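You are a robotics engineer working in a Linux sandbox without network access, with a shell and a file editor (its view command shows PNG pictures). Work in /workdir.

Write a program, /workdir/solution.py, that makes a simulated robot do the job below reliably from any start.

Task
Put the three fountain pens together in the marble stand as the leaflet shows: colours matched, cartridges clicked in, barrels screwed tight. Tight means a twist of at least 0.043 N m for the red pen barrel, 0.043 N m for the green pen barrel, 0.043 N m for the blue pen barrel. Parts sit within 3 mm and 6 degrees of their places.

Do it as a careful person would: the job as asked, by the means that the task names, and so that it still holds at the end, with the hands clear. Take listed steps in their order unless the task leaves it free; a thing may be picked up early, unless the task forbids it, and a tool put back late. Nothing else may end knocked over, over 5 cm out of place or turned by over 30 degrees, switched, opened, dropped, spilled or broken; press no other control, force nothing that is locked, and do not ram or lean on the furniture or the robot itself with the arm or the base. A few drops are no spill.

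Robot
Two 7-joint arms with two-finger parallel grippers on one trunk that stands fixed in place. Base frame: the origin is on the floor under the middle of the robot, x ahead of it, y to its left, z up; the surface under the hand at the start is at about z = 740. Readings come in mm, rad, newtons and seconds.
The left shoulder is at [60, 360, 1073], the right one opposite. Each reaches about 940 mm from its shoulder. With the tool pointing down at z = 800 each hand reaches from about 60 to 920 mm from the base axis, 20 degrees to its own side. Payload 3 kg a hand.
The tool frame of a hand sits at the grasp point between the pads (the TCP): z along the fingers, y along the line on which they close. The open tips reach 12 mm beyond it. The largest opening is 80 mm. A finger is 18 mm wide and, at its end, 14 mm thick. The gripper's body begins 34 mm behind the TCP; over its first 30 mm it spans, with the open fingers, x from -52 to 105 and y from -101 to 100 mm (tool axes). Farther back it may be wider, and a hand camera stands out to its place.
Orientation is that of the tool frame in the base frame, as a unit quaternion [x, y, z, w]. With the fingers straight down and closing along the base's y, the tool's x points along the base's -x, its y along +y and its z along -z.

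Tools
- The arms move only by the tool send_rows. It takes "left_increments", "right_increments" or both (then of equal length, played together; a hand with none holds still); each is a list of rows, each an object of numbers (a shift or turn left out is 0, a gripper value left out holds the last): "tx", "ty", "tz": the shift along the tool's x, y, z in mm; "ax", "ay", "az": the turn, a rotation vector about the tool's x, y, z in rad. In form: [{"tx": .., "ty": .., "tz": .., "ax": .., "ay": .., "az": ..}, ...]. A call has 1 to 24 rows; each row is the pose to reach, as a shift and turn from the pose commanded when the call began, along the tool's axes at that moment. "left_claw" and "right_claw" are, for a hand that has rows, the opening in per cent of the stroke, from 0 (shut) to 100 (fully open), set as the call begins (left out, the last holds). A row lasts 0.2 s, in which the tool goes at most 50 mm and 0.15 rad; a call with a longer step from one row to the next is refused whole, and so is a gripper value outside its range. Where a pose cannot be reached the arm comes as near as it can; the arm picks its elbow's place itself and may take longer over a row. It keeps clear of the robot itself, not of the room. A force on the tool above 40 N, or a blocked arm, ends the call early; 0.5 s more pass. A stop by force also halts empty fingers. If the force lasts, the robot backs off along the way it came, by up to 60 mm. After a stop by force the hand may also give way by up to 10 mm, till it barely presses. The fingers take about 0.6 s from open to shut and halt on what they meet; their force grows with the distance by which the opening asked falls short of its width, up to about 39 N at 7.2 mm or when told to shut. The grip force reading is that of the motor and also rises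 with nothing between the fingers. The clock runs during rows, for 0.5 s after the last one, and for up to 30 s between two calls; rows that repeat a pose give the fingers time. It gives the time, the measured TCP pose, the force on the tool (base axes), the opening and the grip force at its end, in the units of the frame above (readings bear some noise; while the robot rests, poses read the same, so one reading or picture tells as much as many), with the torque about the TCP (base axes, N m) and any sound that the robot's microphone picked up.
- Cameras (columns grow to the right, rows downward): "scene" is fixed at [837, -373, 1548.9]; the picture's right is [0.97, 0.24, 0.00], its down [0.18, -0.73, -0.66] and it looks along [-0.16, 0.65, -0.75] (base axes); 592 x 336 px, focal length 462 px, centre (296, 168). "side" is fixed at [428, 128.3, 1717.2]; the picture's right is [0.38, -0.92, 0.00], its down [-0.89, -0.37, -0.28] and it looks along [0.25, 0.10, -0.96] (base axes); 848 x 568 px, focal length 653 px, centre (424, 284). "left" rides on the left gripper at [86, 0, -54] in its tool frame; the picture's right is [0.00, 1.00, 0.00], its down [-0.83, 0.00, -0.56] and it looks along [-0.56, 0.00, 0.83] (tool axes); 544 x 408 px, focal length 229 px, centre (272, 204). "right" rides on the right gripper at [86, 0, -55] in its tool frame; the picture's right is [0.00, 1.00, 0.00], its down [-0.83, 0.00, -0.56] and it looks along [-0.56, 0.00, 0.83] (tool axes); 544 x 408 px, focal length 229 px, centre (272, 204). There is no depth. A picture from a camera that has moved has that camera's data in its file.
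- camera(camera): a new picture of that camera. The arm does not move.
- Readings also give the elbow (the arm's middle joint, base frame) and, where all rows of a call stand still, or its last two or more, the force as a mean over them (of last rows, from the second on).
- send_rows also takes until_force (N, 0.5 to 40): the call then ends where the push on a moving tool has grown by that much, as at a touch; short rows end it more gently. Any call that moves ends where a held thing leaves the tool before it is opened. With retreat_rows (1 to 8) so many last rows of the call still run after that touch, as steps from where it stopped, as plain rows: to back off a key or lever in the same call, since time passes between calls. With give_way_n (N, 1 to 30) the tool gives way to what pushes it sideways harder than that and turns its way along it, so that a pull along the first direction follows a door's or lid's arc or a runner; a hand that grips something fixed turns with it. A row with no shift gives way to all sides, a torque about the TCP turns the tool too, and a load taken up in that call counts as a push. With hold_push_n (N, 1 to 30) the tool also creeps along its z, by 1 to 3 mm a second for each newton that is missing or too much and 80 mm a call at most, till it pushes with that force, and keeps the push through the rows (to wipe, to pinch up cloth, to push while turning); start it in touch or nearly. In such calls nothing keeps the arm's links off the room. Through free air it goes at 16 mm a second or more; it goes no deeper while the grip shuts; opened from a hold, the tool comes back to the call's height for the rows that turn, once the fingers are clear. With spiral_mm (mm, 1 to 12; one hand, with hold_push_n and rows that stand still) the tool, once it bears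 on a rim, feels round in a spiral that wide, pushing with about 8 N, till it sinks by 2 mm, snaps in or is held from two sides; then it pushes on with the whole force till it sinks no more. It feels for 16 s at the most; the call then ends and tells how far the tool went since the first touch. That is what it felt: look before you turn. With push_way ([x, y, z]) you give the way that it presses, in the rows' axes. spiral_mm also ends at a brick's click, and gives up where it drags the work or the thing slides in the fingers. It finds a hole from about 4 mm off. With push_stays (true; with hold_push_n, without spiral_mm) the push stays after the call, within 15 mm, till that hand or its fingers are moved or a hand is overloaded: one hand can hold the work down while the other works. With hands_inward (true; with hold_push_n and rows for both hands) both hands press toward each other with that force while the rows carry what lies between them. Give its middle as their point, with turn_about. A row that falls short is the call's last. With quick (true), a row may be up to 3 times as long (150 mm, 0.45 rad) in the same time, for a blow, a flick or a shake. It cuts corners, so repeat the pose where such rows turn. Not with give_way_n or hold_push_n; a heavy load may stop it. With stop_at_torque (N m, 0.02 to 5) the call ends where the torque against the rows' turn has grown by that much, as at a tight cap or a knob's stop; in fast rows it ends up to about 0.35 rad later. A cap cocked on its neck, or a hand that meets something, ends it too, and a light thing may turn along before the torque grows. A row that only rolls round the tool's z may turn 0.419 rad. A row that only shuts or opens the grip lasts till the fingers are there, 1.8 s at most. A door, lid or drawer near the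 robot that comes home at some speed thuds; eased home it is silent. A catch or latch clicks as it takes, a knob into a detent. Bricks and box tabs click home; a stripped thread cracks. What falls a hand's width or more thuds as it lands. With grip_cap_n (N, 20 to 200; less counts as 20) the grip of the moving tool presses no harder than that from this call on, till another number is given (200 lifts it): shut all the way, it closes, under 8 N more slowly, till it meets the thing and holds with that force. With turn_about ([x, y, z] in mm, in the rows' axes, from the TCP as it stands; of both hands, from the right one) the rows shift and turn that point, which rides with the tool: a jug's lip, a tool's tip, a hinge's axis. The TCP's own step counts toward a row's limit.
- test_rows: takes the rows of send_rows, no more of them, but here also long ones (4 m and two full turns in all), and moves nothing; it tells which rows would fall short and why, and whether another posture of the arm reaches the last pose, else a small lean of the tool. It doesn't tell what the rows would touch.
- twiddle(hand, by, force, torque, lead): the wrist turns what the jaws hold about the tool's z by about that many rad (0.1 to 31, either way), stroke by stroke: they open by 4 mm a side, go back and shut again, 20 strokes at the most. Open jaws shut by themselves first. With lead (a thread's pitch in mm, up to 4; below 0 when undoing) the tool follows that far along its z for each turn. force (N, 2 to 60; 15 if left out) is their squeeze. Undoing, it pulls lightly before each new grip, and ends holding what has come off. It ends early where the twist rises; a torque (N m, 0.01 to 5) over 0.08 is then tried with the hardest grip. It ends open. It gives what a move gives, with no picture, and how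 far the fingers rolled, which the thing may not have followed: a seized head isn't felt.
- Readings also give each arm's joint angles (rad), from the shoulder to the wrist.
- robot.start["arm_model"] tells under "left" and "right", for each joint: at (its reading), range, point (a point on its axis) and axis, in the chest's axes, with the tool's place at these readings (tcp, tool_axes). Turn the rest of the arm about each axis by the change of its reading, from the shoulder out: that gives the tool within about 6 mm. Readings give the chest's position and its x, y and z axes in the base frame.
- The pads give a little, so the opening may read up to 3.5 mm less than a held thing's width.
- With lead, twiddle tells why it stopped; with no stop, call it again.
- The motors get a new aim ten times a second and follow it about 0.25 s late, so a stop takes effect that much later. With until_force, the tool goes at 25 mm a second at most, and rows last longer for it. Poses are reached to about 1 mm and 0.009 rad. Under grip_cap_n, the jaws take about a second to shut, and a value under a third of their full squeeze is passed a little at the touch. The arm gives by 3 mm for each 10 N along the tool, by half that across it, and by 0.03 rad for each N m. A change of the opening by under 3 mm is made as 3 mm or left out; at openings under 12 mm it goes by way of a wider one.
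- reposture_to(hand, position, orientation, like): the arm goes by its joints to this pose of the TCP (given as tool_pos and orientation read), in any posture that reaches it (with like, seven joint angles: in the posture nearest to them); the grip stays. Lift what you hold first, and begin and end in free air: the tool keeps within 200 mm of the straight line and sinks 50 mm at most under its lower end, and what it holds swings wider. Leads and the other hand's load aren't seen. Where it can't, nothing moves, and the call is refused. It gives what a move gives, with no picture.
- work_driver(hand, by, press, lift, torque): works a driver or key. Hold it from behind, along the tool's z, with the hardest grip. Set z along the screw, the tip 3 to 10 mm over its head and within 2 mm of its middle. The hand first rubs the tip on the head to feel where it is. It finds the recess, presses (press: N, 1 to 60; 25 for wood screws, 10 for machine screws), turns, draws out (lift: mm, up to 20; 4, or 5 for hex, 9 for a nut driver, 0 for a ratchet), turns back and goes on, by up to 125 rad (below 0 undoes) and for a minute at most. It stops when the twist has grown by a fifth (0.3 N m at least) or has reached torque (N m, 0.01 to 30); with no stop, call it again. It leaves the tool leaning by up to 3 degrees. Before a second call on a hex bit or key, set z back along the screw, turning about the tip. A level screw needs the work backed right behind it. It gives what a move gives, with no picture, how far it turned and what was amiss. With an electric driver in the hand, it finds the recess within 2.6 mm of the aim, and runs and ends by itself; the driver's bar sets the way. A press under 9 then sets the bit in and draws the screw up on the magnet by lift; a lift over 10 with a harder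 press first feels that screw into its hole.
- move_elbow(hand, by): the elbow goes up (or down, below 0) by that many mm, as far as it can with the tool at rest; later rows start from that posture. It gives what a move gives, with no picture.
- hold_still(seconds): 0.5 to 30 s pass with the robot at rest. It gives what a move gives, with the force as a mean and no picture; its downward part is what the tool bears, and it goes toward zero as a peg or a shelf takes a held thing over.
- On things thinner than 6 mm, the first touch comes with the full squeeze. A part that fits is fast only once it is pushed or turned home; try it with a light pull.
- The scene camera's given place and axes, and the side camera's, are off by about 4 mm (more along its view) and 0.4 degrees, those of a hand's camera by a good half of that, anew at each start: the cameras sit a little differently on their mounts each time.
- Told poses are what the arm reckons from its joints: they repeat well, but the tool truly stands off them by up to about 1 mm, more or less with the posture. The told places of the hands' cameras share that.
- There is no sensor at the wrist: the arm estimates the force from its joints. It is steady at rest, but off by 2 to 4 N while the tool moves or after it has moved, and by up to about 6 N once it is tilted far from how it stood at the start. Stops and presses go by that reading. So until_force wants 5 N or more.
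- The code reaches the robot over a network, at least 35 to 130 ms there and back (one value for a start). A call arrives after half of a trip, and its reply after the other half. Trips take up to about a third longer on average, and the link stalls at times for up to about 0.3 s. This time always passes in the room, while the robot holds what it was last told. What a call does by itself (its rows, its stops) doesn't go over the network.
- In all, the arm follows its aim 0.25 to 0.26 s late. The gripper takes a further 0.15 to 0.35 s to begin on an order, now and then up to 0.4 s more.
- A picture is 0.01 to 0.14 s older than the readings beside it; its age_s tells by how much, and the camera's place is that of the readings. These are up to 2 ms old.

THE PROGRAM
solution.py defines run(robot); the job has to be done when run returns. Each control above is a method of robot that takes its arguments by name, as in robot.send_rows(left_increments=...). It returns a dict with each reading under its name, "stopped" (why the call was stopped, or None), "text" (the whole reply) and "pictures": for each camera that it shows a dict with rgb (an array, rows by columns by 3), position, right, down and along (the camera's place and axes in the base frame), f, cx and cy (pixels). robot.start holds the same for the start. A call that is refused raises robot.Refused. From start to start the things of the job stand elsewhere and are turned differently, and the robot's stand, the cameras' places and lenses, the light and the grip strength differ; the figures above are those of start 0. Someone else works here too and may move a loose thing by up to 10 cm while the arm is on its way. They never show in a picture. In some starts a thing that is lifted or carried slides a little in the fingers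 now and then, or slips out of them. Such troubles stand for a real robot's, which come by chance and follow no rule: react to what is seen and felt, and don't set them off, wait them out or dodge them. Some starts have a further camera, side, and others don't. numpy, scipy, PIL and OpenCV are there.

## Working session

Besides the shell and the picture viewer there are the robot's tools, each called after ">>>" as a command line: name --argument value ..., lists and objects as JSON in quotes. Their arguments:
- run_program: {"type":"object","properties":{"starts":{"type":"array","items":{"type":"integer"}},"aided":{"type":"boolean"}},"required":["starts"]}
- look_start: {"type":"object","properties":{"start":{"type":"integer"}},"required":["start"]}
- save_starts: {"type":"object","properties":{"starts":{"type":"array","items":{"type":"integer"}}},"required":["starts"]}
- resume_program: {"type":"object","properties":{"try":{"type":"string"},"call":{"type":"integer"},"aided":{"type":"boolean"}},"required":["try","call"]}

Start 0 reads:
time: 0.0
left_tool_pos: [466.8, 273.4, 1073.3]
left_orientation: [0.0, 1.0, 0.0, 0.0]
left_force: [0.0, 0.0, 0.0]
left_moment: [0.0, 0.0, 0.0]
left_grip_width: 80.0
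left_grip_force: 0.0
left_joint angles: [0.084, -0.403, 0.119, 2.484, 0.054, 1.059, 0.166]
left_elbow: [10.8, 353.9, 1396.0]
right_tool_pos: [619.7, -169.9, 1080.2]
right_orientation: [-0.001, 1.0, 0.0, 0.0]
right_force: [0.0, 0.0, 0.0]
right_moment: [0.0, 0.0, 0.0]
right_grip_width: 80.0
right_grip_force: 0.0
right_joint angles: [0.239, 0.124, 0.093, 1.888, -0.012, 1.131, 0.335]
right_elbow: [175.1, -323.9, 1376.2]
chest position: [0.0, 0.0, 1072.9]
chest axes: [[1.0, 0.0, 0.0], [0.0, 1.0, 0.0], [0.0, 0.0, 1.0]]
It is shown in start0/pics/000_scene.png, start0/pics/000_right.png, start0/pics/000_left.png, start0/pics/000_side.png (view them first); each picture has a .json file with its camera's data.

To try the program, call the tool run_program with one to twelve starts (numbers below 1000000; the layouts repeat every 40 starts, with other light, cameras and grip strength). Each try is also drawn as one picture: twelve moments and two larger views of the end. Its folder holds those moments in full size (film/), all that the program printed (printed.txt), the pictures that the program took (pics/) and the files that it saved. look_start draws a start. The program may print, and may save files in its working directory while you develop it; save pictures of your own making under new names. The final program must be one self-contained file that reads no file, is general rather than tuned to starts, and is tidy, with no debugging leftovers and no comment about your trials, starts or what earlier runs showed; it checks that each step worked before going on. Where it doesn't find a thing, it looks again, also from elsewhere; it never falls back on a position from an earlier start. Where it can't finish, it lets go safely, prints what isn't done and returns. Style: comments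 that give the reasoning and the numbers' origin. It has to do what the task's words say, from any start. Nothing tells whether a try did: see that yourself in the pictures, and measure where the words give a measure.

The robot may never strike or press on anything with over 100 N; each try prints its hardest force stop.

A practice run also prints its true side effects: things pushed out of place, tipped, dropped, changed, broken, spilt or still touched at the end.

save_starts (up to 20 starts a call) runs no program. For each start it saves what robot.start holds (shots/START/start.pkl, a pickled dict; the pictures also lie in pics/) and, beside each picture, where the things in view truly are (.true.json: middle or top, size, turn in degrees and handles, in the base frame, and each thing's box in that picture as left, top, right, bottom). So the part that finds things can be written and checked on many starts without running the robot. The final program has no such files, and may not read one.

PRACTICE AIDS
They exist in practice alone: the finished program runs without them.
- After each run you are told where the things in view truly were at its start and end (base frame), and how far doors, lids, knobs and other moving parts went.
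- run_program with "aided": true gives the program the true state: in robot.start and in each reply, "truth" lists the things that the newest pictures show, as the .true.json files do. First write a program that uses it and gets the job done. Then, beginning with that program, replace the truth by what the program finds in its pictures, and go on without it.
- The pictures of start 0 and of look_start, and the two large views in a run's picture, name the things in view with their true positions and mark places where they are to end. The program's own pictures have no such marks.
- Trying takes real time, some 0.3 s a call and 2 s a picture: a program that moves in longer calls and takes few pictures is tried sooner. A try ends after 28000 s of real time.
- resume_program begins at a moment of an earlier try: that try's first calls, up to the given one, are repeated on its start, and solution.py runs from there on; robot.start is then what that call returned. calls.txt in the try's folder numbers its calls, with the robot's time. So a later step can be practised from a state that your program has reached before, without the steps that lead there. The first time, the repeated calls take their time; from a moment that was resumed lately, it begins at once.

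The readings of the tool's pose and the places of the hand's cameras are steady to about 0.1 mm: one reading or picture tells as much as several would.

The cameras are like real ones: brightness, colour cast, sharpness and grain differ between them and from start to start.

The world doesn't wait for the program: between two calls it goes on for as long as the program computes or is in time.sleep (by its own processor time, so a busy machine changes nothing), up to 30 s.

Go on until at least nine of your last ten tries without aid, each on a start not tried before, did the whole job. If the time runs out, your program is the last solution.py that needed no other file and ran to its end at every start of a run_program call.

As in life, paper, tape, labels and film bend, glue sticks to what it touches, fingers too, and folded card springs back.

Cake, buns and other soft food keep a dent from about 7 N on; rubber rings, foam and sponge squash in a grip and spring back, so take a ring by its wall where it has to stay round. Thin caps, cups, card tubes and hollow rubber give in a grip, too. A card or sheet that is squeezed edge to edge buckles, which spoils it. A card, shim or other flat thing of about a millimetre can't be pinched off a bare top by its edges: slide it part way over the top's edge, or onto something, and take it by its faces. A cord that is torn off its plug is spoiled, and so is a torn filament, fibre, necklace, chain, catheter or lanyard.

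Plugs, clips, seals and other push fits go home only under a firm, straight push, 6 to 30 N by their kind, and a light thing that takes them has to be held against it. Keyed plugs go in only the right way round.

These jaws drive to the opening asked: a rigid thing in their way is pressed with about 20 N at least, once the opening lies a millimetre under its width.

```bash
cd /workdir; ls -laR . | head -50; nproc; free -g; python3 -V; python3 -c "import cv2, numpy, scipy; print(cv2.__version__, numpy.__version__, scipy.__version__)"
```

```text
.:
total 16
drwxr-xr-x  4 agent agent 4096 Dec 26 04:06 .
drwxr-xr-x 22 root  root  4096 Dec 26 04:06 ..
drwxr-xr-x  2 agent agent 4096 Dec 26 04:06 pics
drwxr-xr-x  3 agent agent 4096 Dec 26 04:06 start0

./pics:
total 8
drwxr-xr-x 2 agent agent 4096 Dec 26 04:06 .
drwxr-xr-x 4 agent agent 4096 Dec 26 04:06 ..

./start0:
total 12
drwxr-xr-x 3 agent agent 4096 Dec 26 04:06 .
drwxr-xr-x 4 agent agent 4096 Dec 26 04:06 ..
drwxr-xr-x 2 agent agent 4096 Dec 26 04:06 pics

./start0/pics:
total 1672
drwxr-xr-x 2 agent agent   4096 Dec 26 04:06 .
drwxr-xr-x 3 agent agent   4096 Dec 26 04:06 ..
-rw-r--r-- 1 agent agent    195 Jan  1  1970 000_left.json
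-rw-r--r-- 1 agent agent 288536 Jan  1  1970 000_left.png
-rw-r--r-- 1 agent agent    194 Jan  1  1970 000_right.json
-rw-r--r-- 1 agent agent 296176 Jan  1  1970 000_right.png
-rw-r--r-- 1 agent agent    196 Jan  1  1970 000_scene.json
-rw-r--r-- 1 agent agent 313897 Jan  1  1970 000_scene.png
-rw-r--r-- 1 agent agent    193 Jan  1  1970 000_side.json
-rw-r--r-- 1 agent agent 779774 Jan  1  1970 000_side.png
2
               total        used        free      shared  buff/cache   available
Mem:               3           0           3           0           0           3
Swap:              0           0           0
Python 3.13.15
4.12.0 2.3.5 1.16.1
```

View /workdir/start0/pics/000_scene.png

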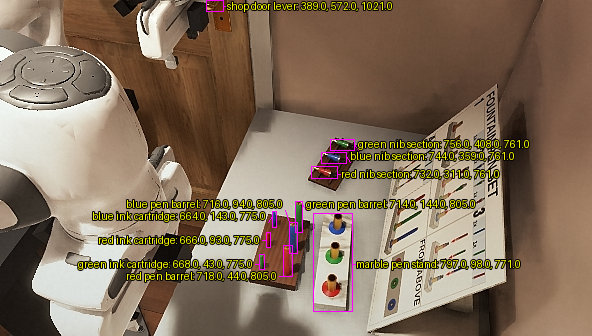

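View /workdir/start0/pics/000_side.png

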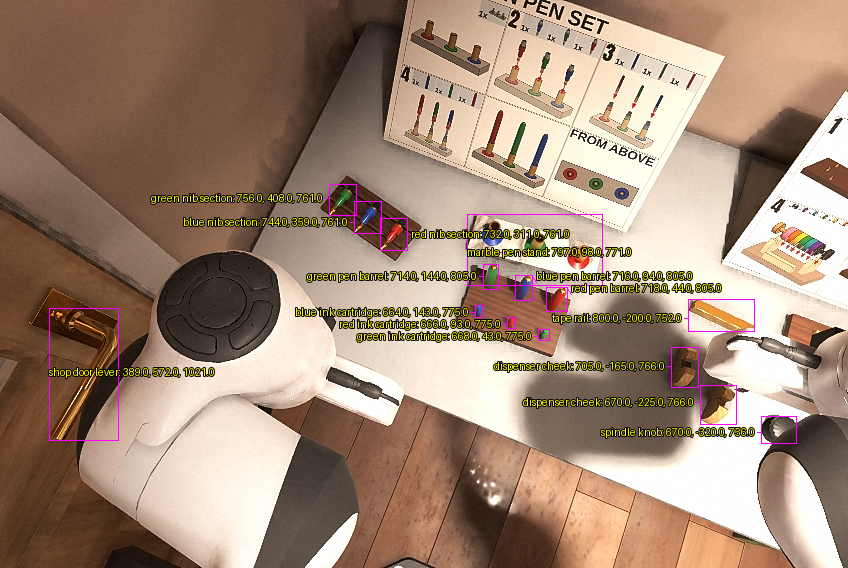

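View /workdir/start0/pics/000_left.png

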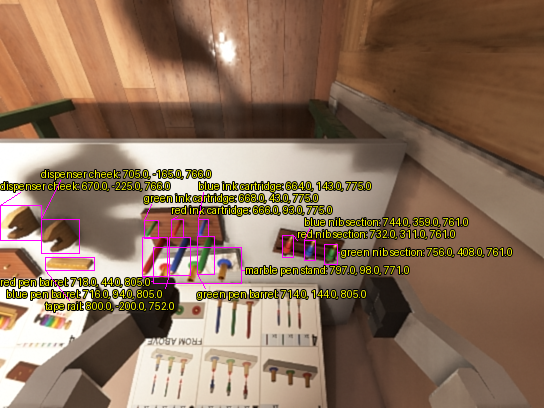

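View /workdir/start0/pics/000_right.png

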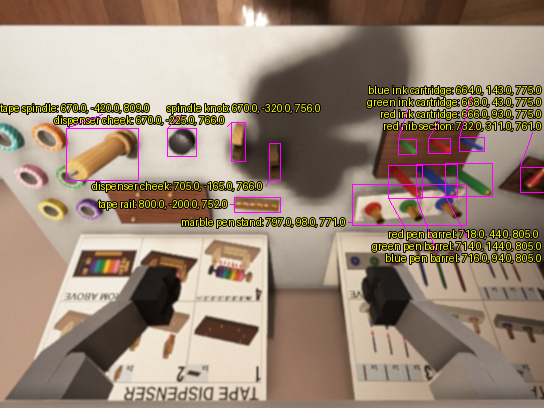

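>>> save_starts --starts '[0,1,2,3,4,5,6,7,8,9,10,11,12,13,14,15,16,17,18,19]'

```text
shots/0: start.pkl, pics/000_scene.true.json, pics/000_right.true.json, pics/000_left.true.json, pics/000_side.true.json
shots/1: start.pkl, pics/000_scene.true.json, pics/000_right.true.json, pics/000_left.true.json, pics/000_side.true.json
shots/2: start.pkl, pics/000_scene.true.json, pics/000_right.true.json, pics/000_left.true.json, pics/000_side.true.json
shots/3: start.pkl, pics/000_scene.true.json, pics/000_right.true.json, pics/000_left.true.json, pics/000_side.true.json
shots/4: start.pkl, pics/000_scene.true.json, pics/000_right.true.json, pics/000_left.true.json, pics/000_side.true.json
shots/5: start.pkl, pics/000_scene.true.json, pics/000_right.true.json, pics/000_left.true.json, pics/000_side.true.json
shots/6: start.pkl, pics/000_scene.true.json, pics/000_right.true.json, pics/000_left.true.json, pics/000_side.true.json
shots/7: start.pkl, pics/000_scene.true.json, pics/000_right.true.json, pics/000_left.true.json, pics/000_side.true.json
shots/8: start.pkl, pics/000_scene.true.json, pics/000_right.true.json, pics/000_left.true.json, pics/000_side.true.json
shots/9: start.pkl, pics/000_scene.true.json, pics/000_right.true.json, pics/000_left.true.json, pics/000_side.true.json
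shots/10: start.pkl, pics/000_scene.true.json, pics/000_right.true.json, pics/000_left.true.json, pics/000_side.true.json
shots/11: start.pkl, pics/000_scene.true.json, pics/000_right.true.json, pics/000_left.true.json, pics/000_side.true.json
shots/12: start.pkl, pics/000_scene.true.json, pics/000_right.true.json, pics/000_left.true.json, pics/000_side.true.json
shots/13: start.pkl, pics/000_scene.true.json, pics/000_right.true.json, pics/000_left.true.json, pics/000_side.true.json
shots/14: start.pkl, pics/000_scene.true.json, pics/000_right.true.json, pics/000_left.true.json, pics/000_side.true.json
shots/15: start.pkl, pics/000_scene.true.json, pics/000_right.true.json, pics/000_left.true.json, pics/000_side.true.json
shots/16: start.pkl, pics/000_scene.true.json, pics/000_right.true.json, pics/000_left.true.json, pics/000_side.true.json
shots/17: start.pkl, pics/000_scene.true.json, pics/000_right.true.json, pics/000_left.true.json, pics/000_side.true.json
shots/18: start.pkl, pics/000_scene.true.json, pics/000_right.true.json, pics/000_left.true.json, pics/000_side.true.json
shots/19: start.pkl, pics/000_scene.true.json, pics/000_right.true.json, pics/000_left.true.json, pics/000_side.true.json
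```

```bash
cd /workdir; cat start0/pics/*.json; ls -R shots | head -40
```

```text
{"position": [381.8, 273.9, 1128.1], "right": [0.0005, 1.0, -0.0001], "down": [0.8269, -0.0004, 0.5624], "along": [0.5624, -0.0003, -0.8269], "f": 229.3, "cx": 272.0, "cy": 204.0, "age_s": 0.023}{"position": [533.7, -170.4, 1134.3], "right": [-0.0011, 1.0, 0.0001], "down": [0.8274, 0.0008, 0.5617], "along": [0.5617, 0.0007, -0.8274], "f": 229.3, "cx": 272.0, "cy": 204.0, "age_s": 0.043}{"position": [837.0, -373.0, 1548.9], "right": [0.9707, 0.2404, 0.0], "down": [0.1796, -0.7252, -0.6647], "along": [-0.1598, 0.6452, -0.7471], "f": 461.6, "cx": 296.0, "cy": 168.0, "age_s": 0.078}{"position": [428.0, 128.3, 1717.2], "right": [0.3807, -0.9247, 0.0], "down": [-0.889, -0.366, -0.275], "along": [0.2543, 0.1047, -0.9614], "f": 653.0, "cx": 424.0, "cy": 284.0, "age_s": 0.076}shots:
0
1
10
11
12
13
14
15
16
17
18
19
2
3
4
5
6
7
8
9

shots/0:
pics
start.pkl

shots/0/pics:
000_left.json
000_left.png
000_left.true.json
000_right.json
000_right.png
000_right.true.json
000_scene.json
000_scene.png
000_scene.true.json
000_side.json
000_side.png
000_side.true.json
```

>>> save_starts --starts '[20,21,22,23,24,25,26,27,28,29,30,31,32,33,34,35,36,37,38,39]'

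```text
shots/20: start.pkl, pics/000_scene.true.json, pics/000_right.true.json, pics/000_left.true.json, pics/000_side.true.json
shots/21: start.pkl, pics/000_scene.true.json, pics/000_right.true.json, pics/000_left.true.json, pics/000_side.true.json
shots/22: start.pkl, pics/000_scene.true.json, pics/000_right.true.json, pics/000_left.true.json, pics/000_side.true.json
shots/23: start.pkl, pics/000_scene.true.json, pics/000_right.true.json, pics/000_left.true.json, pics/000_side.true.json
shots/24: start.pkl, pics/000_scene.true.json, pics/000_right.true.json, pics/000_left.true.json, pics/000_side.true.json
shots/25: start.pkl, pics/000_scene.true.json, pics/000_right.true.json, pics/000_left.true.json, pics/000_side.true.json
shots/26: start.pkl, pics/000_scene.true.json, pics/000_right.true.json, pics/000_left.true.json, pics/000_side.true.json
shots/27: start.pkl, pics/000_scene.true.json, pics/000_right.true.json, pics/000_left.true.json, pics/000_side.true.json
shots/28: start.pkl, pics/000_scene.true.json, pics/000_right.true.json, pics/000_left.true.json, pics/000_side.true.json
shots/29: start.pkl, pics/000_scene.true.json, pics/000_right.true.json, pics/000_left.true.json, pics/000_side.true.json
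shots/30: start.pkl, pics/000_scene.true.json, pics/000_right.true.json, pics/000_left.true.json, pics/000_side.true.json
shots/31: start.pkl, pics/000_scene.true.json, pics/000_right.true.json, pics/000_left.true.json, pics/000_side.true.json
shots/32: start.pkl, pics/000_scene.true.json, pics/000_right.true.json, pics/000_left.true.json, pics/000_side.true.json
shots/33: start.pkl, pics/000_scene.true.json, pics/000_right.true.json, pics/000_left.true.json, pics/000_side.true.json
shots/34: start.pkl, pics/000_scene.true.json, pics/000_right.true.json, pics/000_left.true.json, pics/000_side.true.json
shots/35: start.pkl, pics/000_scene.true.json, pics/000_right.true.json, pics/000_left.true.json, pics/000_side.true.json
shots/36: start.pkl, pics/000_scene.true.json, pics/000_right.true.json, pics/000_left.true.json, pics/000_side.true.json
shots/37: start.pkl, pics/000_scene.true.json, pics/000_right.true.json, pics/000_left.true.json, pics/000_side.true.json
shots/38: start.pkl, pics/000_scene.true.json, pics/000_right.true.json, pics/000_left.true.json, pics/000_side.true.json
shots/39: start.pkl, pics/000_scene.true.json, pics/000_right.true.json, pics/000_left.true.json, pics/000_side.true.json
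```

```bash
cd /workdir; cat shots/0/pics/000_side.true.json; echo; python3 -c "
import pickle
s=pickle.load(open('shots/0/start.pkl','rb'))
for k,v in s.items():
    if k=='pictures':
        for c,p in v.items(): print(c,{a:(b.shape if a=='rgb' else b) for a,b in p.items()})
    else: print(k,':',v)
"
```

```text
{"time_s": 0.0, "things": [{"name": "marble pen stand", "centre": [797.0, 98.0, 771.0], "size": [200.0, 60.0, 62.0], "yaw": 96.0, "tilt": 0, "foot_top_z": [740.0, 802.0], "box": [467, 214, 602, 285]}, {"name": "red nib section", "centre": [732.0, 311.0, 761.0], "size": [15.0, 15.0, 62.0], "yaw": -104.0, "tilt": 90, "foot_top_z": [754.0, 769.0], "box": [380, 218, 407, 250]}, {"name": "green nib section", "centre": [756.0, 408.0, 761.0], "size": [15.0, 15.0, 62.0], "yaw": -104.0, "tilt": 90, "foot_top_z": [754.0, 769.0], "box": [329, 184, 356, 215]}, {"name": "blue nib section", "centre": [744.0, 359.0, 761.0], "size": [15.0, 15.0, 62.0], "yaw": -104.0, "tilt": 90, "foot_top_z": [754.0, 769.0], "box": [354, 201, 381, 233]}, {"name": "red ink cartridge", "centre": [666.0, 93.0, 775.0], "size": [7.0, 7.0, 60.0], "yaw": -178.0, "tilt": 0, "foot_top_z": [745.0, 805.0], "box": [507, 317, 515, 328]}, {"name": "red pen barrel", "centre": [718.0, 44.0, 805.0], "size": [15.0, 15.0, 88.0], "yaw": -178.0, "tilt": 0, "foot_top_z": [761.0, 849.0], "box": [546, 287, 567, 311]}, {"name": "green ink cartridge", "centre": [668.0, 43.0, 775.0], "size": [7.0, 7.0, 60.0], "yaw": -178.0, "tilt": 0, "foot_top_z": [745.0, 805.0], "box": [538, 329, 549, 340]}, {"name": "green pen barrel", "centre": [714.0, 144.0, 805.0], "size": [15.0, 15.0, 88.0], "yaw": -178.0, "tilt": 0, "foot_top_z": [761.0, 849.0], "box": [483, 264, 498, 289]}, {"name": "blue ink cartridge", "centre": [664.0, 143.0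, 775.0], "size": [7.0, 7.0, 60.0], "yaw": -178.0, "tilt": 0, "foot_top_z": [745.0, 805.0], "box": [475, 305, 482, 317]}, {"name": "blue pen barrel", "centre": [716.0, 94.0, 805.0], "size": [15.0, 15.0, 88.0], "yaw": -178.0, "tilt": 0, "foot_top_z": [761.0, 849.0], "box": [515, 275, 532, 300]}, {"name": "shop door lever", "centre": [389.0, 572.0, 1021.0], "handles": [[358.0, 494.0, 1022.0]], "moves": "turns", "axis": [0.0, -1.0, 0.0], "pivot": [428.0, 552.0, 1020.0], "now": -0.0, "shut_open": [0.0, 40.0], "box": [49, 308, 118, 440]}, {"name": "dispenser cheek", "centre": [670.0, -225.0, 766.0], "size": [14.0, 54.0, 52.0], "yaw": -97.0, "tilt": 0, "foot_top_z": [740.0, 792.0], "box": [700, 385, 736, 424]}, {"name": "dispenser cheek", "centre": [705.0, -165.0, 766.0], "size": [14.0, 54.0, 52.0], "yaw": -83.0, "tilt": 0, "foot_top_z": [740.0, 792.0], "box": [671, 347, 698, 387]}, {"name": "spindle knob", "centre": [670.0, -320.0, 756.0], "size": [38.0, 38.0, 33.0], "yaw": -180.0, "tilt": 0, "foot_top_z": [740.0, 773.0], "box": [761, 416, 796, 443]}, {"name": "tape rail", "centre": [800.0, -200.0, 752.0], "size": [90.0, 14.0, 24.0], "yaw": -95.0, "tilt": 0, "foot_top_z": [740.0, 763.0], "box": [688, 299, 754, 331]}, {"name": "tape spindle", "centre": [670.0, -420.0, 809.0], "size": [38.0, 38.0, 138.0], "yaw": -180.0, "tilt": 0, "foot_top_z": [740.0, 878.0]}]}
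stopped : None
text : time: 0.0
left_tool_pos: [466.8, 273.4, 1073.3]
left_orientation: [0.0, 1.0, 0.0, 0.0]
left_force: [0.0, 0.0, 0.0]
left_moment: [0.0, 0.0, 0.0]
left_grip_width: 80.0
left_grip_force: 0.0
left_joint angles: [0.084, -0.403, 0.119, 2.484, 0.054, 1.059, 0.166]
left_elbow: [10.8, 353.9, 1396.0]
right_tool_pos: [619.7, -169.9, 1080.2]
right_orientation: [-0.001, 1.0, 0.0, 0.0]
right_force: [0.0, 0.0, 0.0]
right_moment: [0.0, 0.0, 0.0]
right_grip_width: 80.0
right_grip_force: 0.0
right_joint angles: [0.239, 0.124, 0.093, 1.888, -0.012, 1.131, 0.335]
right_elbow: [175.1, -323.9, 1376.2]
chest position: [0.0, 0.0, 1072.9]
chest axes: [[1.0, 0.0, 0.0], [0.0, 1.0, 0.0], [0.0, 0.0, 1.0]]
time : 0.0
left_tool_pos : [466.8, 273.4, 1073.3]
left_orientation : [0.0, 1.0, 0.0, 0.0]
left_force : [0.0, 0.0, 0.0]
left_moment : [0.0, 0.0, 0.0]
left_grip_width : 80.0
left_grip_force : 0.0
left_joint angles : [0.084, -0.403, 0.119, 2.484, 0.054, 1.059, 0.166]
left_elbow : [10.8, 353.9, 1396.0]
right_tool_pos : [619.7, -169.9, 1080.2]
right_orientation : [-0.001, 1.0, 0.0, 0.0]
right_force : [0.0, 0.0, 0.0]
right_moment : [0.0, 0.0, 0.0]
right_grip_width : 80.0
right_grip_force : 0.0
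right_joint angles : [0.239, 0.124, 0.093, 1.888, -0.012, 1.131, 0.335]
right_elbow : [175.1, -323.9, 1376.2]
chest position : [0.0, 0.0, 1072.9]
chest axes : [[1.0, 0.0, 0.0], [0.0, 1.0, 0.0], [0.0, 0.0, 1.0]]
scene {'position': array([ 837. , -373. , 1548.9]), 'right': array([0.9707, 0.2404, 0.    ]), 'down': array([ 0.1796, -0.7252, -0.6647]), 'along': array([-0.1598,  0.6452, -0.7471]), 'f': 461.6, 'cx': 296.0, 'cy': 168.0, 'age_s': 0.078, 'rgb': (336, 592, 3)}
right {'position': array([ 533.7, -170.4, 1134.3]), 'right': array([-1.1e-03,  1.0e+00,  1.0e-04]), 'down': array([8.274e-01, 8.000e-04, 5.617e-01]), 'along': array([ 5.617e-01,  7.000e-04, -8.274e-01]), 'f': 229.3, 'cx': 272.0, 'cy': 204.0, 'age_s': 0.043, 'rgb': (408, 544, 3)}
left {'position': array([ 381.8,  273.9, 1128.1]), 'right': array([ 5.e-04,  1.e+00, -1.e-04]), 'down': array([ 8.269e-01, -4.000e-04,  5.624e-01]), 'along': array([ 5.624e-01, -3.000e-04, -8.269e-01]), 'f': 229.3, 'cx': 272.0, 'cy': 204.0, 'age_s': 0.023, 'rgb': (408, 544, 3)}
side {'position': array([ 428. ,  128.3, 1717.2]), 'right': array([ 0.3807, -0.9247,  0.    ]), 'down': array([-0.889, -0.366, -0.275]), 'along': array([ 0.2543,  0.1047, -0.9614]), 'f': 653.0, 'cx': 424.0, 'cy': 284.0, 'age_s': 0.076, 'rgb': (568, 848, 3)}
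arm_model : {'left': {'at': [0.08378, -0.40335, 0.11798, 2.48291, 0.05323, 1.05976, 0.16598], 'range': [[-2.86234, 2.86234], [-1.72788, 1.72788], [-2.86234, 2.86234], [0.10472, 3.03687], [-2.86234, 2.86234], [-0.57596, 3.12414], [-3.64774, 2.07694]], 'point': [[60.0, 360.0, 0.0], [60.0, 360.0, 0.0], [-63.6, 370.4, 290.6], [10.7, 354.4, 322.8], [380.0, 287.9, 206.9], [380.0, 287.9, 206.9], [466.9, 273.3, 100.0]], 'axis': [[0.0, 0.0, -1.0], [0.0837, 0.9965, 0.0], [0.3911, -0.0328, -0.9198], [0.191, 0.9805, 0.0462], [-0.8603, 0.1446, 0.4889], [0.1656, 0.9862, -0.0002], [-0.0002, 0.0003, 1.0]], 'slides': [False, False, False, False, False, False, False], 'tcp': [466.9, 273.3, 0.0], 'tool_axes': [[-1.0, 0.0004, -0.0002], [0.0004, 1.0, -0.0003], [0.0002, -0.0003, -1.0]]}, 'right': {'at': [0.23911, 0.12392, 0.09215, 1.88827, -0.01274, 1.13062, 0.33493], 'range': [[-2.86234, 2.86234], [-1.72788, 1.72788], [-2.86234, 2.86234], [0.10472, 3.03687], [-2.86234, 2.86234], [-0.57596, 3.12414], [-3.64774, 2.07694]], 'point': [[60.0, -360.0, 0.0], [60.0, -360.0, 0.0], [98.0, -350.7, 313.6], [175.4, -324.1, 303.4], [536.8, -199.0, 214.1], [536.8, -199.0, 214.1], [619.8, -170.0, 107.1]], 'axis': [[0.0, 0.0, 1.0], [-0.2368, 0.9716, 0.0], [0.1201, 0.0293, 0.9923], [-0.3245, 0.9458, 0.0114], [0.8538, 0.2981, -0.4268], [-0.3297, 0.9441, -0.0001], [-0.0006, -0.0003, -1.0]], 'slides': [False, False, False, False, False, False, False], 'tcp': [619.8, -170.0, 7.1], 'tool_axes': [[-1.0, -0.001, 0.0006], [-0.001, 1.0, -0.0003], [-0.0006, -0.0003, -1.0]]}}
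```

```bash
cd /workdir; mkdir -p dev; cat > dev/common.py <<'E'
import json,glob,pickle,numpy as np,cv2
def load(s):
    st=pickle.load(open(f'/workdir/shots/{s}/start.pkl','rb'))
    T={}
    for f in glob.glob(f'/workdir/shots/{s}/pics/*.true.json'):
        for t in json.load(open(f))['things']:
            T[t['name']]=t
    return st,T
E
python3 - <<'E'
import sys; sys.path.insert(0,'dev')
from common import *
for s in range(40):
    st,T=load(s)
    print(s,list(st['pictures']),'L',st['left_tool_pos'],'R',st['right_tool_pos'],st['chest position'])
    for n in ['marble pen stand']+[c+' '+k for k in ['nib section','ink cartridge','pen barrel'] for c in ['red','green','blue']]:
        if n in T: print('   ',n,T[n]['centre'],T[n]['size'],T[n]['yaw'],T[n]['tilt'],T[n]['foot_top_z'])
        else: print('   ',n,'MISSING')
    print('    other',sorted(set(n for n in T if not any(k in n for k in ['pen ','nib','ink']))))
    if s>5: break
E
```

```text
0 ['scene', 'right', 'left', 'side'] L [466.8, 273.4, 1073.3] R [619.7, -169.9, 1080.2] [0.0, 0.0, 1072.9]
    marble pen stand [797.0, 98.0, 771.0] [200.0, 60.0, 62.0] 96.0 0 [740.0, 802.0]
    red nib section [732.0, 311.0, 761.0] [15.0, 15.0, 62.0] -104.0 90 [754.0, 769.0]
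    green nib section [756.0, 408.0, 761.0] [15.0, 15.0, 62.0] -104.0 90 [754.0, 769.0]
    blue nib section [744.0, 359.0, 761.0] [15.0, 15.0, 62.0] -104.0 90 [754.0, 769.0]
    red ink cartridge [666.0, 93.0, 775.0] [7.0, 7.0, 60.0] -178.0 0 [745.0, 805.0]
    green ink cartridge [668.0, 43.0, 775.0] [7.0, 7.0, 60.0] -178.0 0 [745.0, 805.0]
    blue ink cartridge [664.0, 143.0, 775.0] [7.0, 7.0, 60.0] -178.0 0 [745.0, 805.0]
    red pen barrel [718.0, 44.0, 805.0] [15.0, 15.0, 88.0] -178.0 0 [761.0, 849.0]
    green pen barrel [714.0, 144.0, 805.0] [15.0, 15.0, 88.0] -178.0 0 [761.0, 849.0]
    blue pen barrel [716.0, 94.0, 805.0] [15.0, 15.0, 88.0] -178.0 0 [761.0, 849.0]
    other ['dispenser cheek', 'shop door lever', 'spindle knob', 'tape rail', 'tape spindle']
1 ['scene', 'right', 'left', 'side'] L [493.6, 318.5, 1050.0] R [664.1, -172.9, 1035.2] [-0.0, -0.1, 1073.1]
    marble pen stand [737.0, 251.0, 771.0] [200.0, 60.0, 62.0] 85.0 0 [740.0, 802.0]
    red nib section [627.0, 165.0, 761.0] [15.0, 15.0, 62.0] -93.0 90 [754.0, 769.0]
    green nib section [632.0, 265.0, 761.0] [15.0, 15.0, 62.0] -93.0 90 [754.0, 769.0]
    blue nib section [630.0, 215.0, 761.0] [15.0, 15.0, 62.0] -93.0 90 [754.0, 769.0]
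    red ink cartridge [685.0, 4.0, 775.0] [7.0, 7.0, 60.0] -160.0 0 [745.0, 805.0]
    green ink cartridge [703.0, -43.0, 775.0] [7.0, 7.0, 60.0] -160.0 0 [745.0, 805.0]
    blue ink cartridge [668.0, 51.0, 775.0] [7.0, 7.0, 60.0] -160.0 0 [745.0, 805.0]
    red pen barrel [749.0, -26.0, 805.0] [15.0, 15.0, 88.0] -160.0 0 [761.0, 849.0]
    green pen barrel [715.0, 68.0, 805.0] [15.0, 15.0, 88.0] -160.0 0 [761.0, 849.0]
    blue pen barrel [732.0, 21.0, 805.0] [15.0, 15.0, 88.0] -160.0 0 [761.0, 849.0]
    other ['dispenser cheek', 'shop door lever', 'spindle knob', 'tape rail', 'tape spindle']
2 ['scene', 'right', 'left', 'side'] L [412.8, 328.2, 1081.0] R [429.9, -558.6, 988.2] [0.0, -0.2, 1073.1]
    marble pen stand [749.0, 268.0, 771.0] [200.0, 60.0, 62.0] -73.0 0 [740.0, 802.0]
    red nib section [568.0, 249.0, 761.0] [15.0, 15.0, 62.0] -93.0 90 [754.0, 769.0]
    green nib section [573.0, 349.0, 761.0] [15.0, 15.0, 62.0] -93.0 90 [754.0, 769.0]
    blue nib section [570.0, 299.0, 761.0] [15.0, 15.0, 62.0] -93.0 90 [754.0, 769.0]
    red ink cartridge [646.0, 59.0, 775.0] [7.0, 7.0, 60.0] -178.0 0 [745.0, 805.0]
    green ink cartridge [647.0, 9.0, 775.0] [7.0, 7.0, 60.0] -178.0 0 [745.0, 805.0]
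    blue ink cartridge [645.0, 109.0, 775.0] [7.0, 7.0, 60.0] -178.0 0 [745.0, 805.0]
    red pen barrel [697.0, 11.0, 805.0] [15.0, 15.0, 88.0] -178.0 0 [761.0, 849.0]
    green pen barrel [695.0, 111.0, 805.0] [15.0, 15.0, 88.0] -178.0 0 [761.0, 849.0]
    blue pen barrel [696.0, 61.0, 805.0] [15.0, 15.0, 88.0] -178.0 0 [761.0, 849.0]
    other ['green tape roll', 'orange tape roll', 'shop door lever', 'tape spindle', 'teal tape roll']
3 ['scene', 'right', 'left', 'side'] L [400.1, 439.5, 1064.4] R [663.0, -22.7, 1065.6] [-0.0, -0.0, 1073.0]
    marble pen stand [800.0, 274.0, 771.0] [200.0, 60.0, 62.0] 71.0 0 [740.0, 802.0]
    red nib section [663.0, 354.0, 761.0] [15.0, 15.0, 62.0] -97.0 90 [754.0, 769.0]
    green nib section [675.0, 453.0, 761.0] [15.0, 15.0, 62.0] -97.0 90 [754.0, 769.0]
    blue nib section [669.0, 403.0, 761.0] [15.0, 15.0, 62.0] -97.0 90 [754.0, 769.0]
    red ink cartridge [586.0, 182.0, 775.0] [7.0, 7.0, 60.0] 169.0 0 [745.0, 805.0]
    green ink cartridge [576.0, 133.0, 775.0] [7.0, 7.0, 60.0] 169.0 0 [745.0, 805.0]
    blue ink cartridge [595.0, 231.0, 775.0] [7.0, 7.0, 60.0] 169.0 0 [745.0, 805.0]
    red pen barrel [625.0, 124.0, 805.0] [15.0, 15.0, 88.0] 169.0 0 [761.0, 849.0]
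    green pen barrel [644.0, 222.0, 805.0] [15.0, 15.0, 88.0] 169.0 0 [761.0, 849.0]
    blue pen barrel [635.0, 173.0, 805.0] [15.0, 15.0, 88.0] 169.0 0 [761.0, 849.0]
    other ['dispenser cheek', 'peg block', 'shop door', 'shop door lever', 'tape rail']
4 ['scene', 'right', 'left', 'side'] L [441.5, 514.0, 1011.2] R [483.9, -37.9, 991.5] [0.1, 0.1, 1073.0]
    marble pen stand [792.0, 423.0, 771.0] [200.0, 60.0, 62.0] -81.0 0 [740.0, 802.0]
    red nib section [566.0, 329.0, 761.0] [15.0, 15.0, 62.0] -102.0 90 [754.0, 769.0]
    green nib section [586.0, 427.0, 761.0] [15.0, 15.0, 62.0] -102.0 90 [754.0, 769.0]
    blue nib section [576.0, 378.0, 761.0] [15.0, 15.0, 62.0] -102.0 90 [754.0, 769.0]
    red ink cartridge [720.0, 218.0, 775.0] [7.0, 7.0, 60.0] 146.0 0 [745.0, 805.0]
    green ink cartridge [692.0, 177.0, 775.0] [7.0, 7.0, 60.0] 146.0 0 [745.0, 805.0]
    blue ink cartridge [748.0, 259.0, 775.0] [7.0, 7.0, 60.0] 146.0 0 [745.0, 805.0]
    red pen barrel [733.0, 149.0, 805.0] [15.0, 15.0, 88.0] 146.0 0 [761.0, 849.0]
    green pen barrel [789.0, 231.0, 805.0] [15.0, 15.0, 88.0] 146.0 0 [761.0, 849.0]
    blue pen barrel [761.0, 190.0, 805.0] [15.0, 15.0, 88.0] 146.0 0 [761.0, 849.0]
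    other ['dispenser cheek', 'shop door', 'shop door lever', 'spindle knob']
5 ['scene', 'right', 'left', 'side'] L [466.8, 334.4, 1049.1] R [533.7, -87.7, 994.0] [-0.1, -0.0, 1073.1]
    marble pen stand [749.0, 191.0, 771.0] [200.0, 60.0, 62.0] 89.0 0 [740.0, 802.0]
    red nib section [637.0, 227.0, 761.0] [15.0, 15.0, 62.0] -95.0 90 [754.0, 769.0]
    green nib section [646.0, 326.0, 761.0] [15.0, 15.0, 62.0] -95.0 90 [754.0, 769.0]
    blue nib section [642.0, 277.0, 761.0] [15.0, 15.0, 62.0] -95.0 90 [754.0, 769.0]
    red ink cartridge [601.0, 60.0, 775.0] [7.0, 7.0, 60.0] 154.0 0 [745.0, 805.0]
    green ink cartridge [579.0, 15.0, 775.0] [7.0, 7.0, 60.0] 154.0 0 [745.0, 805.0]
    blue ink cartridge [623.0, 105.0, 775.0] [7.0, 7.0, 60.0] 154.0 0 [745.0, 805.0]
    red pen barrel [624.0, -7.0, 805.0] [15.0, 15.0, 88.0] 154.0 0 [761.0, 849.0]
    green pen barrel [667.0, 83.0, 805.0] [15.0, 15.0, 88.0] 154.0 0 [761.0, 849.0]
    blue pen barrel [646.0, 38.0, 805.0] [15.0, 15.0, 88.0] 154.0 0 [761.0, 849.0]
    other ['dispenser cheek', 'peg block', 'shop door lever', 'spindle knob']
6 ['scene', 'right', 'left', 'side'] L [528.0, 378.5, 1015.1] R [591.0, -104.4, 1005.0] [0.1, -0.1, 1073.1]
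    marble pen stand [798.0, 94.0, 771.0] [200.0, 60.0, 62.0] 69.0 0 [740.0, 802.0]
    red nib section [666.0, 249.0, 761.0] [15.0, 15.0, 62.0] -89.0 90 [754.0, 769.0]
    green nib section [664.0, 349.0, 761.0] [15.0, 15.0, 62.0] -89.0 90 [754.0, 769.0]
    blue nib section [665.0, 299.0, 761.0] [15.0, 15.0, 62.0] -89.0 90 [754.0, 769.0]
    red ink cartridge [593.0, 78.0, 775.0] [7.0, 7.0, 60.0] -150.0 0 [745.0, 805.0]
    green ink cartridge [618.0, 34.0, 775.0] [7.0, 7.0, 60.0] -150.0 0 [745.0, 805.0]
    blue ink cartridge [567.0, 121.0, 775.0] [7.0, 7.0, 60.0] -150.0 0 [745.0, 805.0]
    red pen barrel [661.0, 60.0, 805.0] [15.0, 15.0, 88.0] -150.0 0 [761.0, 849.0]
    green pen barrel [610.0, 146.0, 805.0] [15.0, 15.0, 88.0] -150.0 0 [761.0, 849.0]
    blue pen barrel [636.0, 103.0, 805.0] [15.0, 15.0, 88.0] -150.0 0 [761.0, 849.0]
    other ['dispenser cheek', 'peg block', 'shop door lever', 'spindle knob']
```

```bash
cd /workdir; python3 - <<'E'
import sys; sys.path.insert(0,'dev')
from common import *
st,T=load(0)
im=st['pictures']['side']['rgb'][0:380,300:740]
im=cv2.resize(im,None,fx=3.2,fy=3.2,interpolation=cv2.INTER_CUBIC)
cv2.imwrite('dev/a.png',im[...,::-1])
E
```

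```text
(no output)
```

View /workdir/dev/a.png

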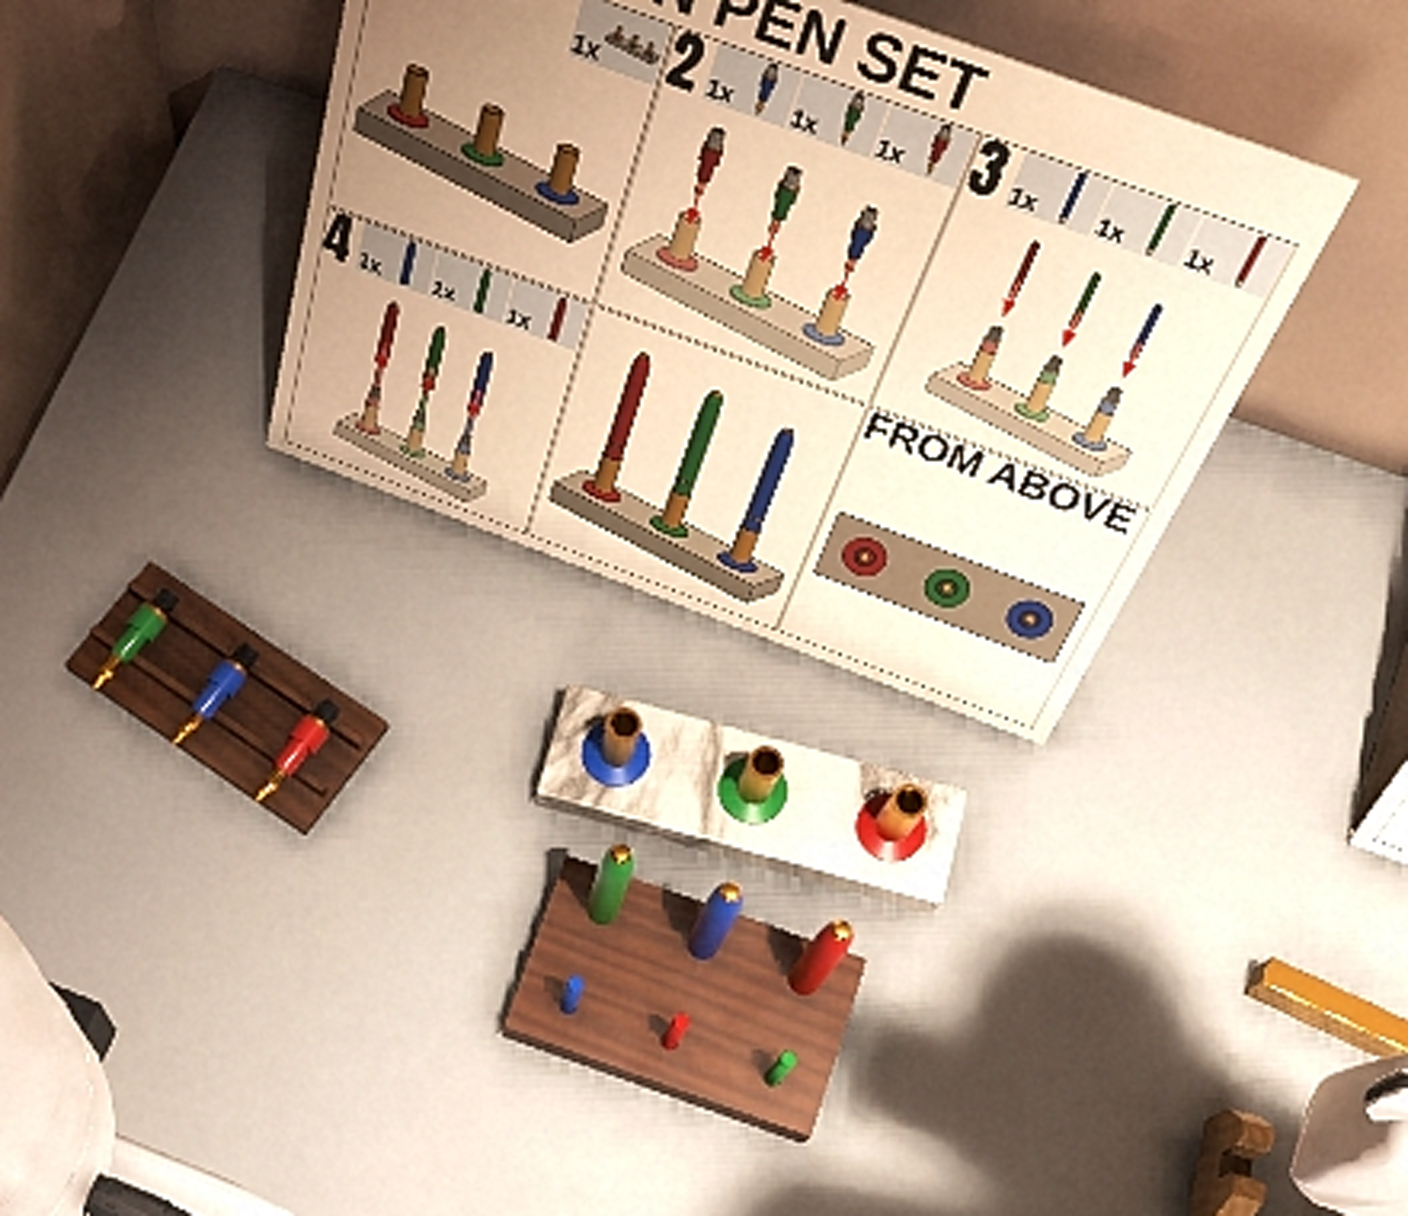

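```bash
cd /workdir; python3 - <<'E'
import sys; sys.path.insert(0,'dev')
from common import *
for s in range(40):
    st,T=load(s)
    def f(n):
        return '%4d,%4d,%4d'%(T[n]['centre'][0],T[n]['centre'][1],T[n]['yaw']) if n in T else 'MISSING'
    print('%2d'%s,'S' if 'side' in st['pictures'] else '-','stand',f('marble pen stand'),'| nib',f('blue nib section'),'| cart',f('red ink cartridge'),'| bar',f('blue pen barrel'),'| z',T['marble pen stand']['foot_top_z'],'L',np.round(st['left_tool_pos']),'R',np.round(st['right_tool_pos']), [n for n in [c+' '+k for k in ['nib section','ink cartridge','pen barrel'] for c in ['red','green','blue']] if n not in T])
E
python3 - <<'E'
import sys; sys.path.insert(0,'/workdir/dev')
from common import *
for k in range(2):
  ims=[]
  for s in range(k*12,k*12+12):
    st,T=load(s)
    im=st['pictures']['scene']['rgb'].copy()
    cv2.putText(im,str(s),(5,20),0,0.7,(255,255,0),2)
    ims.append(cv2.resize(im,(592,336)))
  cv2.imwrite(f'/workdir/dev/m{k}.png',np.vstack([np.hstack(ims[i:i+3]) for i in range(0,12,3)])[...,::-1])
E
```

```text
 0 S stand  797,  98,  96 | nib  744, 359,-104 | cart  666,  93,-178 | bar  716,  94,-178 | z [740.0, 802.0] L [ 467.  273. 1073.] R [ 620. -170. 1080.] []
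 1 S stand  737, 251,  85 | nib  630, 215, -93 | cart  685,   4,-160 | bar  732,  21,-160 | z [740.0, 802.0] L [ 494.  318. 1050.] R [ 664. -173. 1035.] []
 2 S stand  749, 268, -73 | nib  570, 299, -93 | cart  646,  59,-178 | bar  696,  61,-178 | z [740.0, 802.0] L [ 413.  328. 1081.] R [ 430. -559.  988.] []
 3 S stand  800, 274,  71 | nib  669, 403, -97 | cart  586, 182, 169 | bar  635, 173, 169 | z [740.0, 802.0] L [ 400.  440. 1064.] R [ 663.  -23. 1066.] []
 4 S stand  792, 423, -81 | nib  576, 378,-102 | cart  720, 218, 146 | bar  761, 190, 146 | z [740.0, 802.0] L [ 442.  514. 1011.] R [484. -38. 992.] []
 5 S stand  749, 191,  89 | nib  642, 277, -95 | cart  601,  60, 154 | bar  646,  38, 154 | z [740.0, 802.0] L [ 467.  334. 1049.] R [534. -88. 994.] []
 6 S stand  798,  94,  69 | nib  665, 299, -89 | cart  593,  78,-150 | bar  636, 103,-150 | z [740.0, 802.0] L [ 528.  378. 1015.] R [ 591. -104. 1005.] []
 7 S stand  846,-211,  53 | nib  820, -19,-138 | cart  640,-188, 114 | bar  660,-234, 114 | z [740.0, 802.0] L [ 622.  146. 1057.] R [ 422. -304.  989.] []
 8 S stand  742,   5, 101 | nib  661, 328, -96 | cart  577, 120, 170 | bar  626, 112, 170 | z [740.0, 802.0] L [ 458.  330. 1009.] R [ 648. -199. 1061.] []
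 9 S stand  911,-183,-178 | nib  732, -71,-139 | cart  570,-259, 135 | bar  605,-295, 135 | z [740.0, 802.0] L [ 661.   34. 1055.] R [ 397. -344. 1028.] []
10 S stand  785, 136,  51 | nib  640, 424, -95 | cart  592,  83, 172 | bar  641,  76, 172 | z [740.0, 802.0] L [ 460.  302. 1002.] R [ 409.  -37. 1065.] []
11 S stand  790, 226,  79 | nib  605, 400, -86 | cart  674,   0,-158 | bar  721,  18,-158 | z [740.0, 802.0] L [ 578.  365. 1034.] R [ 420. -575.  988.] []
12 S stand  803, 175, 108 | nib  717, 392, -61 | cart  635,  91, 171 | bar  684,  83, 171 | z [740.0, 802.0] L [ 544.  410. 1090.] R [ 512. -114. 1086.] []
13 S stand  771, 170, 107 | nib  741, 387, -88 | cart  729, -46,-165 | bar  777, -33,-165 | z [740.0, 802.0] L [ 517.  320. 1069.] R [ 525.  -91. 1026.] []
14 S stand  754, 327, -98 | nib  592, 348,-114 | cart  676, 109,-168 | bar  725, 120,-168 | z [740.0, 802.0] L [ 363.  381. 1026.] R [ 407.  -56. 1086.] []
15 S stand  753, 373, -78 | nib  595, 436, -89 | cart  708, 115, 148 | bar  751,  88, 148 | z [740.0, 802.0] L [ 440.  420. 1015.] R [ 531.   22. 1013.] []
16 S stand  765, 137,-116 | nib  672, 337, -58 | cart  576,  -3, 169 | bar  625, -12, 169 | z [740.0, 802.0] L [ 449.  342. 1040.] R [ 516. -122. 1075.] []
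17 S stand  700, 139,   4 | nib  734, 378,-118 | cart  681,  -5, 160 | bar  728, -22, 160 | z [740.0, 802.0] L [ 554.  394. 1011.] R [ 508. -106. 1090.] []
18 S stand  791, 112,  73 | nib  742, 394, -60 | cart  588, 100, 154 | bar  633,  78, 154 | z [740.0, 802.0] L [439. 296. 992.] R [ 513. -125. 1019.] []
19 S stand  744, 214, 108 | nib  609, 306, -92 | cart  683,  -2, 164 | bar  731, -16, 164 | z [740.0, 802.0] L [ 513.  378. 1066.] R [ 639. -178. 1088.] []
20 S stand  787, 238, -94 | nib  615, 439, -73 | cart  629, 133, 155 | bar  674, 113, 155 | z [740.0, 802.0] L [536. 414. 991.] R [ 479.  -74. 1032.] []
21 S stand  710, 194, -14 | nib  679, 358, -54 | cart  622,  35, 159 | bar  669,  18, 159 | z [740.0, 802.0] L [ 527.  350. 1001.] R [ 538. -119. 1033.] []
22 S stand  763, 153,  83 | nib  701, 356, -86 | cart  598, 121, 153 | bar  642,  99, 153 | z [740.0, 802.0] L [ 471.  408. 1092.] R [ 576. -137. 1033.] []
23 S stand  670,-447,  60 | nib  751,-129,-103 | cart  537,-253, 138 | bar  574,-286, 138 | z [740.0, 802.0] L [ 409.  -36. 1061.] R [ 342. -428. 1043.] []
24 S stand  749, 232, -95 | nib  636, 236, -79 | cart  694, -53, 176 | bar  743, -56, 176 | z [740.0, 802.0] L [582. 312. 998.] R [ 621. -179. 1038.] []
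25 S stand  780, 235, 128 | nib  721, 453, -73 | cart  572, 100, 175 | bar  622,  95, 175 | z [740.0, 802.0] L [ 460.  458. 1014.] R [ 485.    3. 1086.] []
26 S stand  777, 324,-102 | nib  625, 346,-106 | cart  594, 150, 161 | bar  641, 134, 161 | z [740.0, 802.0] L [ 418.  334. 1009.] R [ 569.  -41. 1065.] []
27 S stand  794, 165, -81 | nib  654, 197, -87 | cart  591, -40, 178 | bar  641, -42, 178 | z [740.0, 802.0] L [ 568.  390. 1018.] R [ 630. -177. 1011.] []
28 S stand  778, 187,  44 | nib  595, 213, -88 | cart  603,   3, 158 | bar  649, -16, 158 | z [740.0, 802.0] L [ 591.  308. 1060.] R [ 622. -160.  997.] []
29 S stand  743, 187, -92 | nib  588, 331, -99 | cart  621, -50,-144 | bar  662, -21,-144 | z [740.0, 802.0] L [ 560.  277. 1005.] R [ 627. -108. 1042.] []
30 S stand  791,  15,  85 | nib  675, 267,-105 | cart  614,  38, 146 | bar  656,  10, 146 | z [740.0, 802.0] L [ 624.  315. 1021.] R [ 636. -238. 1072.] []
31 S stand  772, 227, -59 | nib  591, 407,-114 | cart  588, 119,-165 | bar  637, 132,-165 | z [740.0, 802.0] L [ 518.  423. 1092.] R [ 479.  -75. 1005.] []
32 S stand  761, 335,-123 | nib  597, 263, -82 | cart  572,  89, 177 | bar  622,  87, 177 | z [740.0, 802.0] L [ 473.  363. 1027.] R [ 559.  -29. 1018.] []
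33 S stand  777, -16,  89 | nib  751, 306, -89 | cart  605,  69,-152 | bar  649,  93,-152 | z [740.0, 802.0] L [ 434.  304. 1051.] R [ 626. -184. 1070.] []
34 S stand  759,   0,  88 | nib  622, 300,-125 | cart  592,  90,-165 | bar  640, 103,-165 | z [740.0, 802.0] L [ 527.  305. 1077.] R [ 674. -162. 1083.] []
35 S stand  806,-313,-107 | nib  730,-116,-134 | cart  588,-277, 120 | bar  613,-320, 120 | z [740.0, 802.0] L [ 551.   18. 1043.] R [ 443. -488. 1078.] []
36 S stand  777, 176, 128 | nib  614, 390, -82 | cart  593, 183,-174 | bar  643, 188,-174 | z [740.0, 802.0] L [ 435.  384. 1030.] R [4.850e+02 1.000e+00 1.078e+03] []
37 S stand  732, 268,  98 | nib  627, 269, -89 | cart  599, -10, 152 | bar  643, -34, 152 | z [740.0, 802.0] L [ 526.  384. 1005.] R [479. -75. 995.] []
38 S stand  816, 356,  95 | nib  611, 255, -71 | cart  629,  54, 169 | bar  678,  44, 169 | z [740.0, 802.0] L [ 456.  377. 1038.] R [480. -71. 992.] []
39 S stand  751,   1,-103 | nib  739, 235,-101 | cart  612,  55, 179 | bar  662,  54, 179 | z [740.0, 802.0] L [571. 286. 989.] R [ 616. -200. 1090.] []
```

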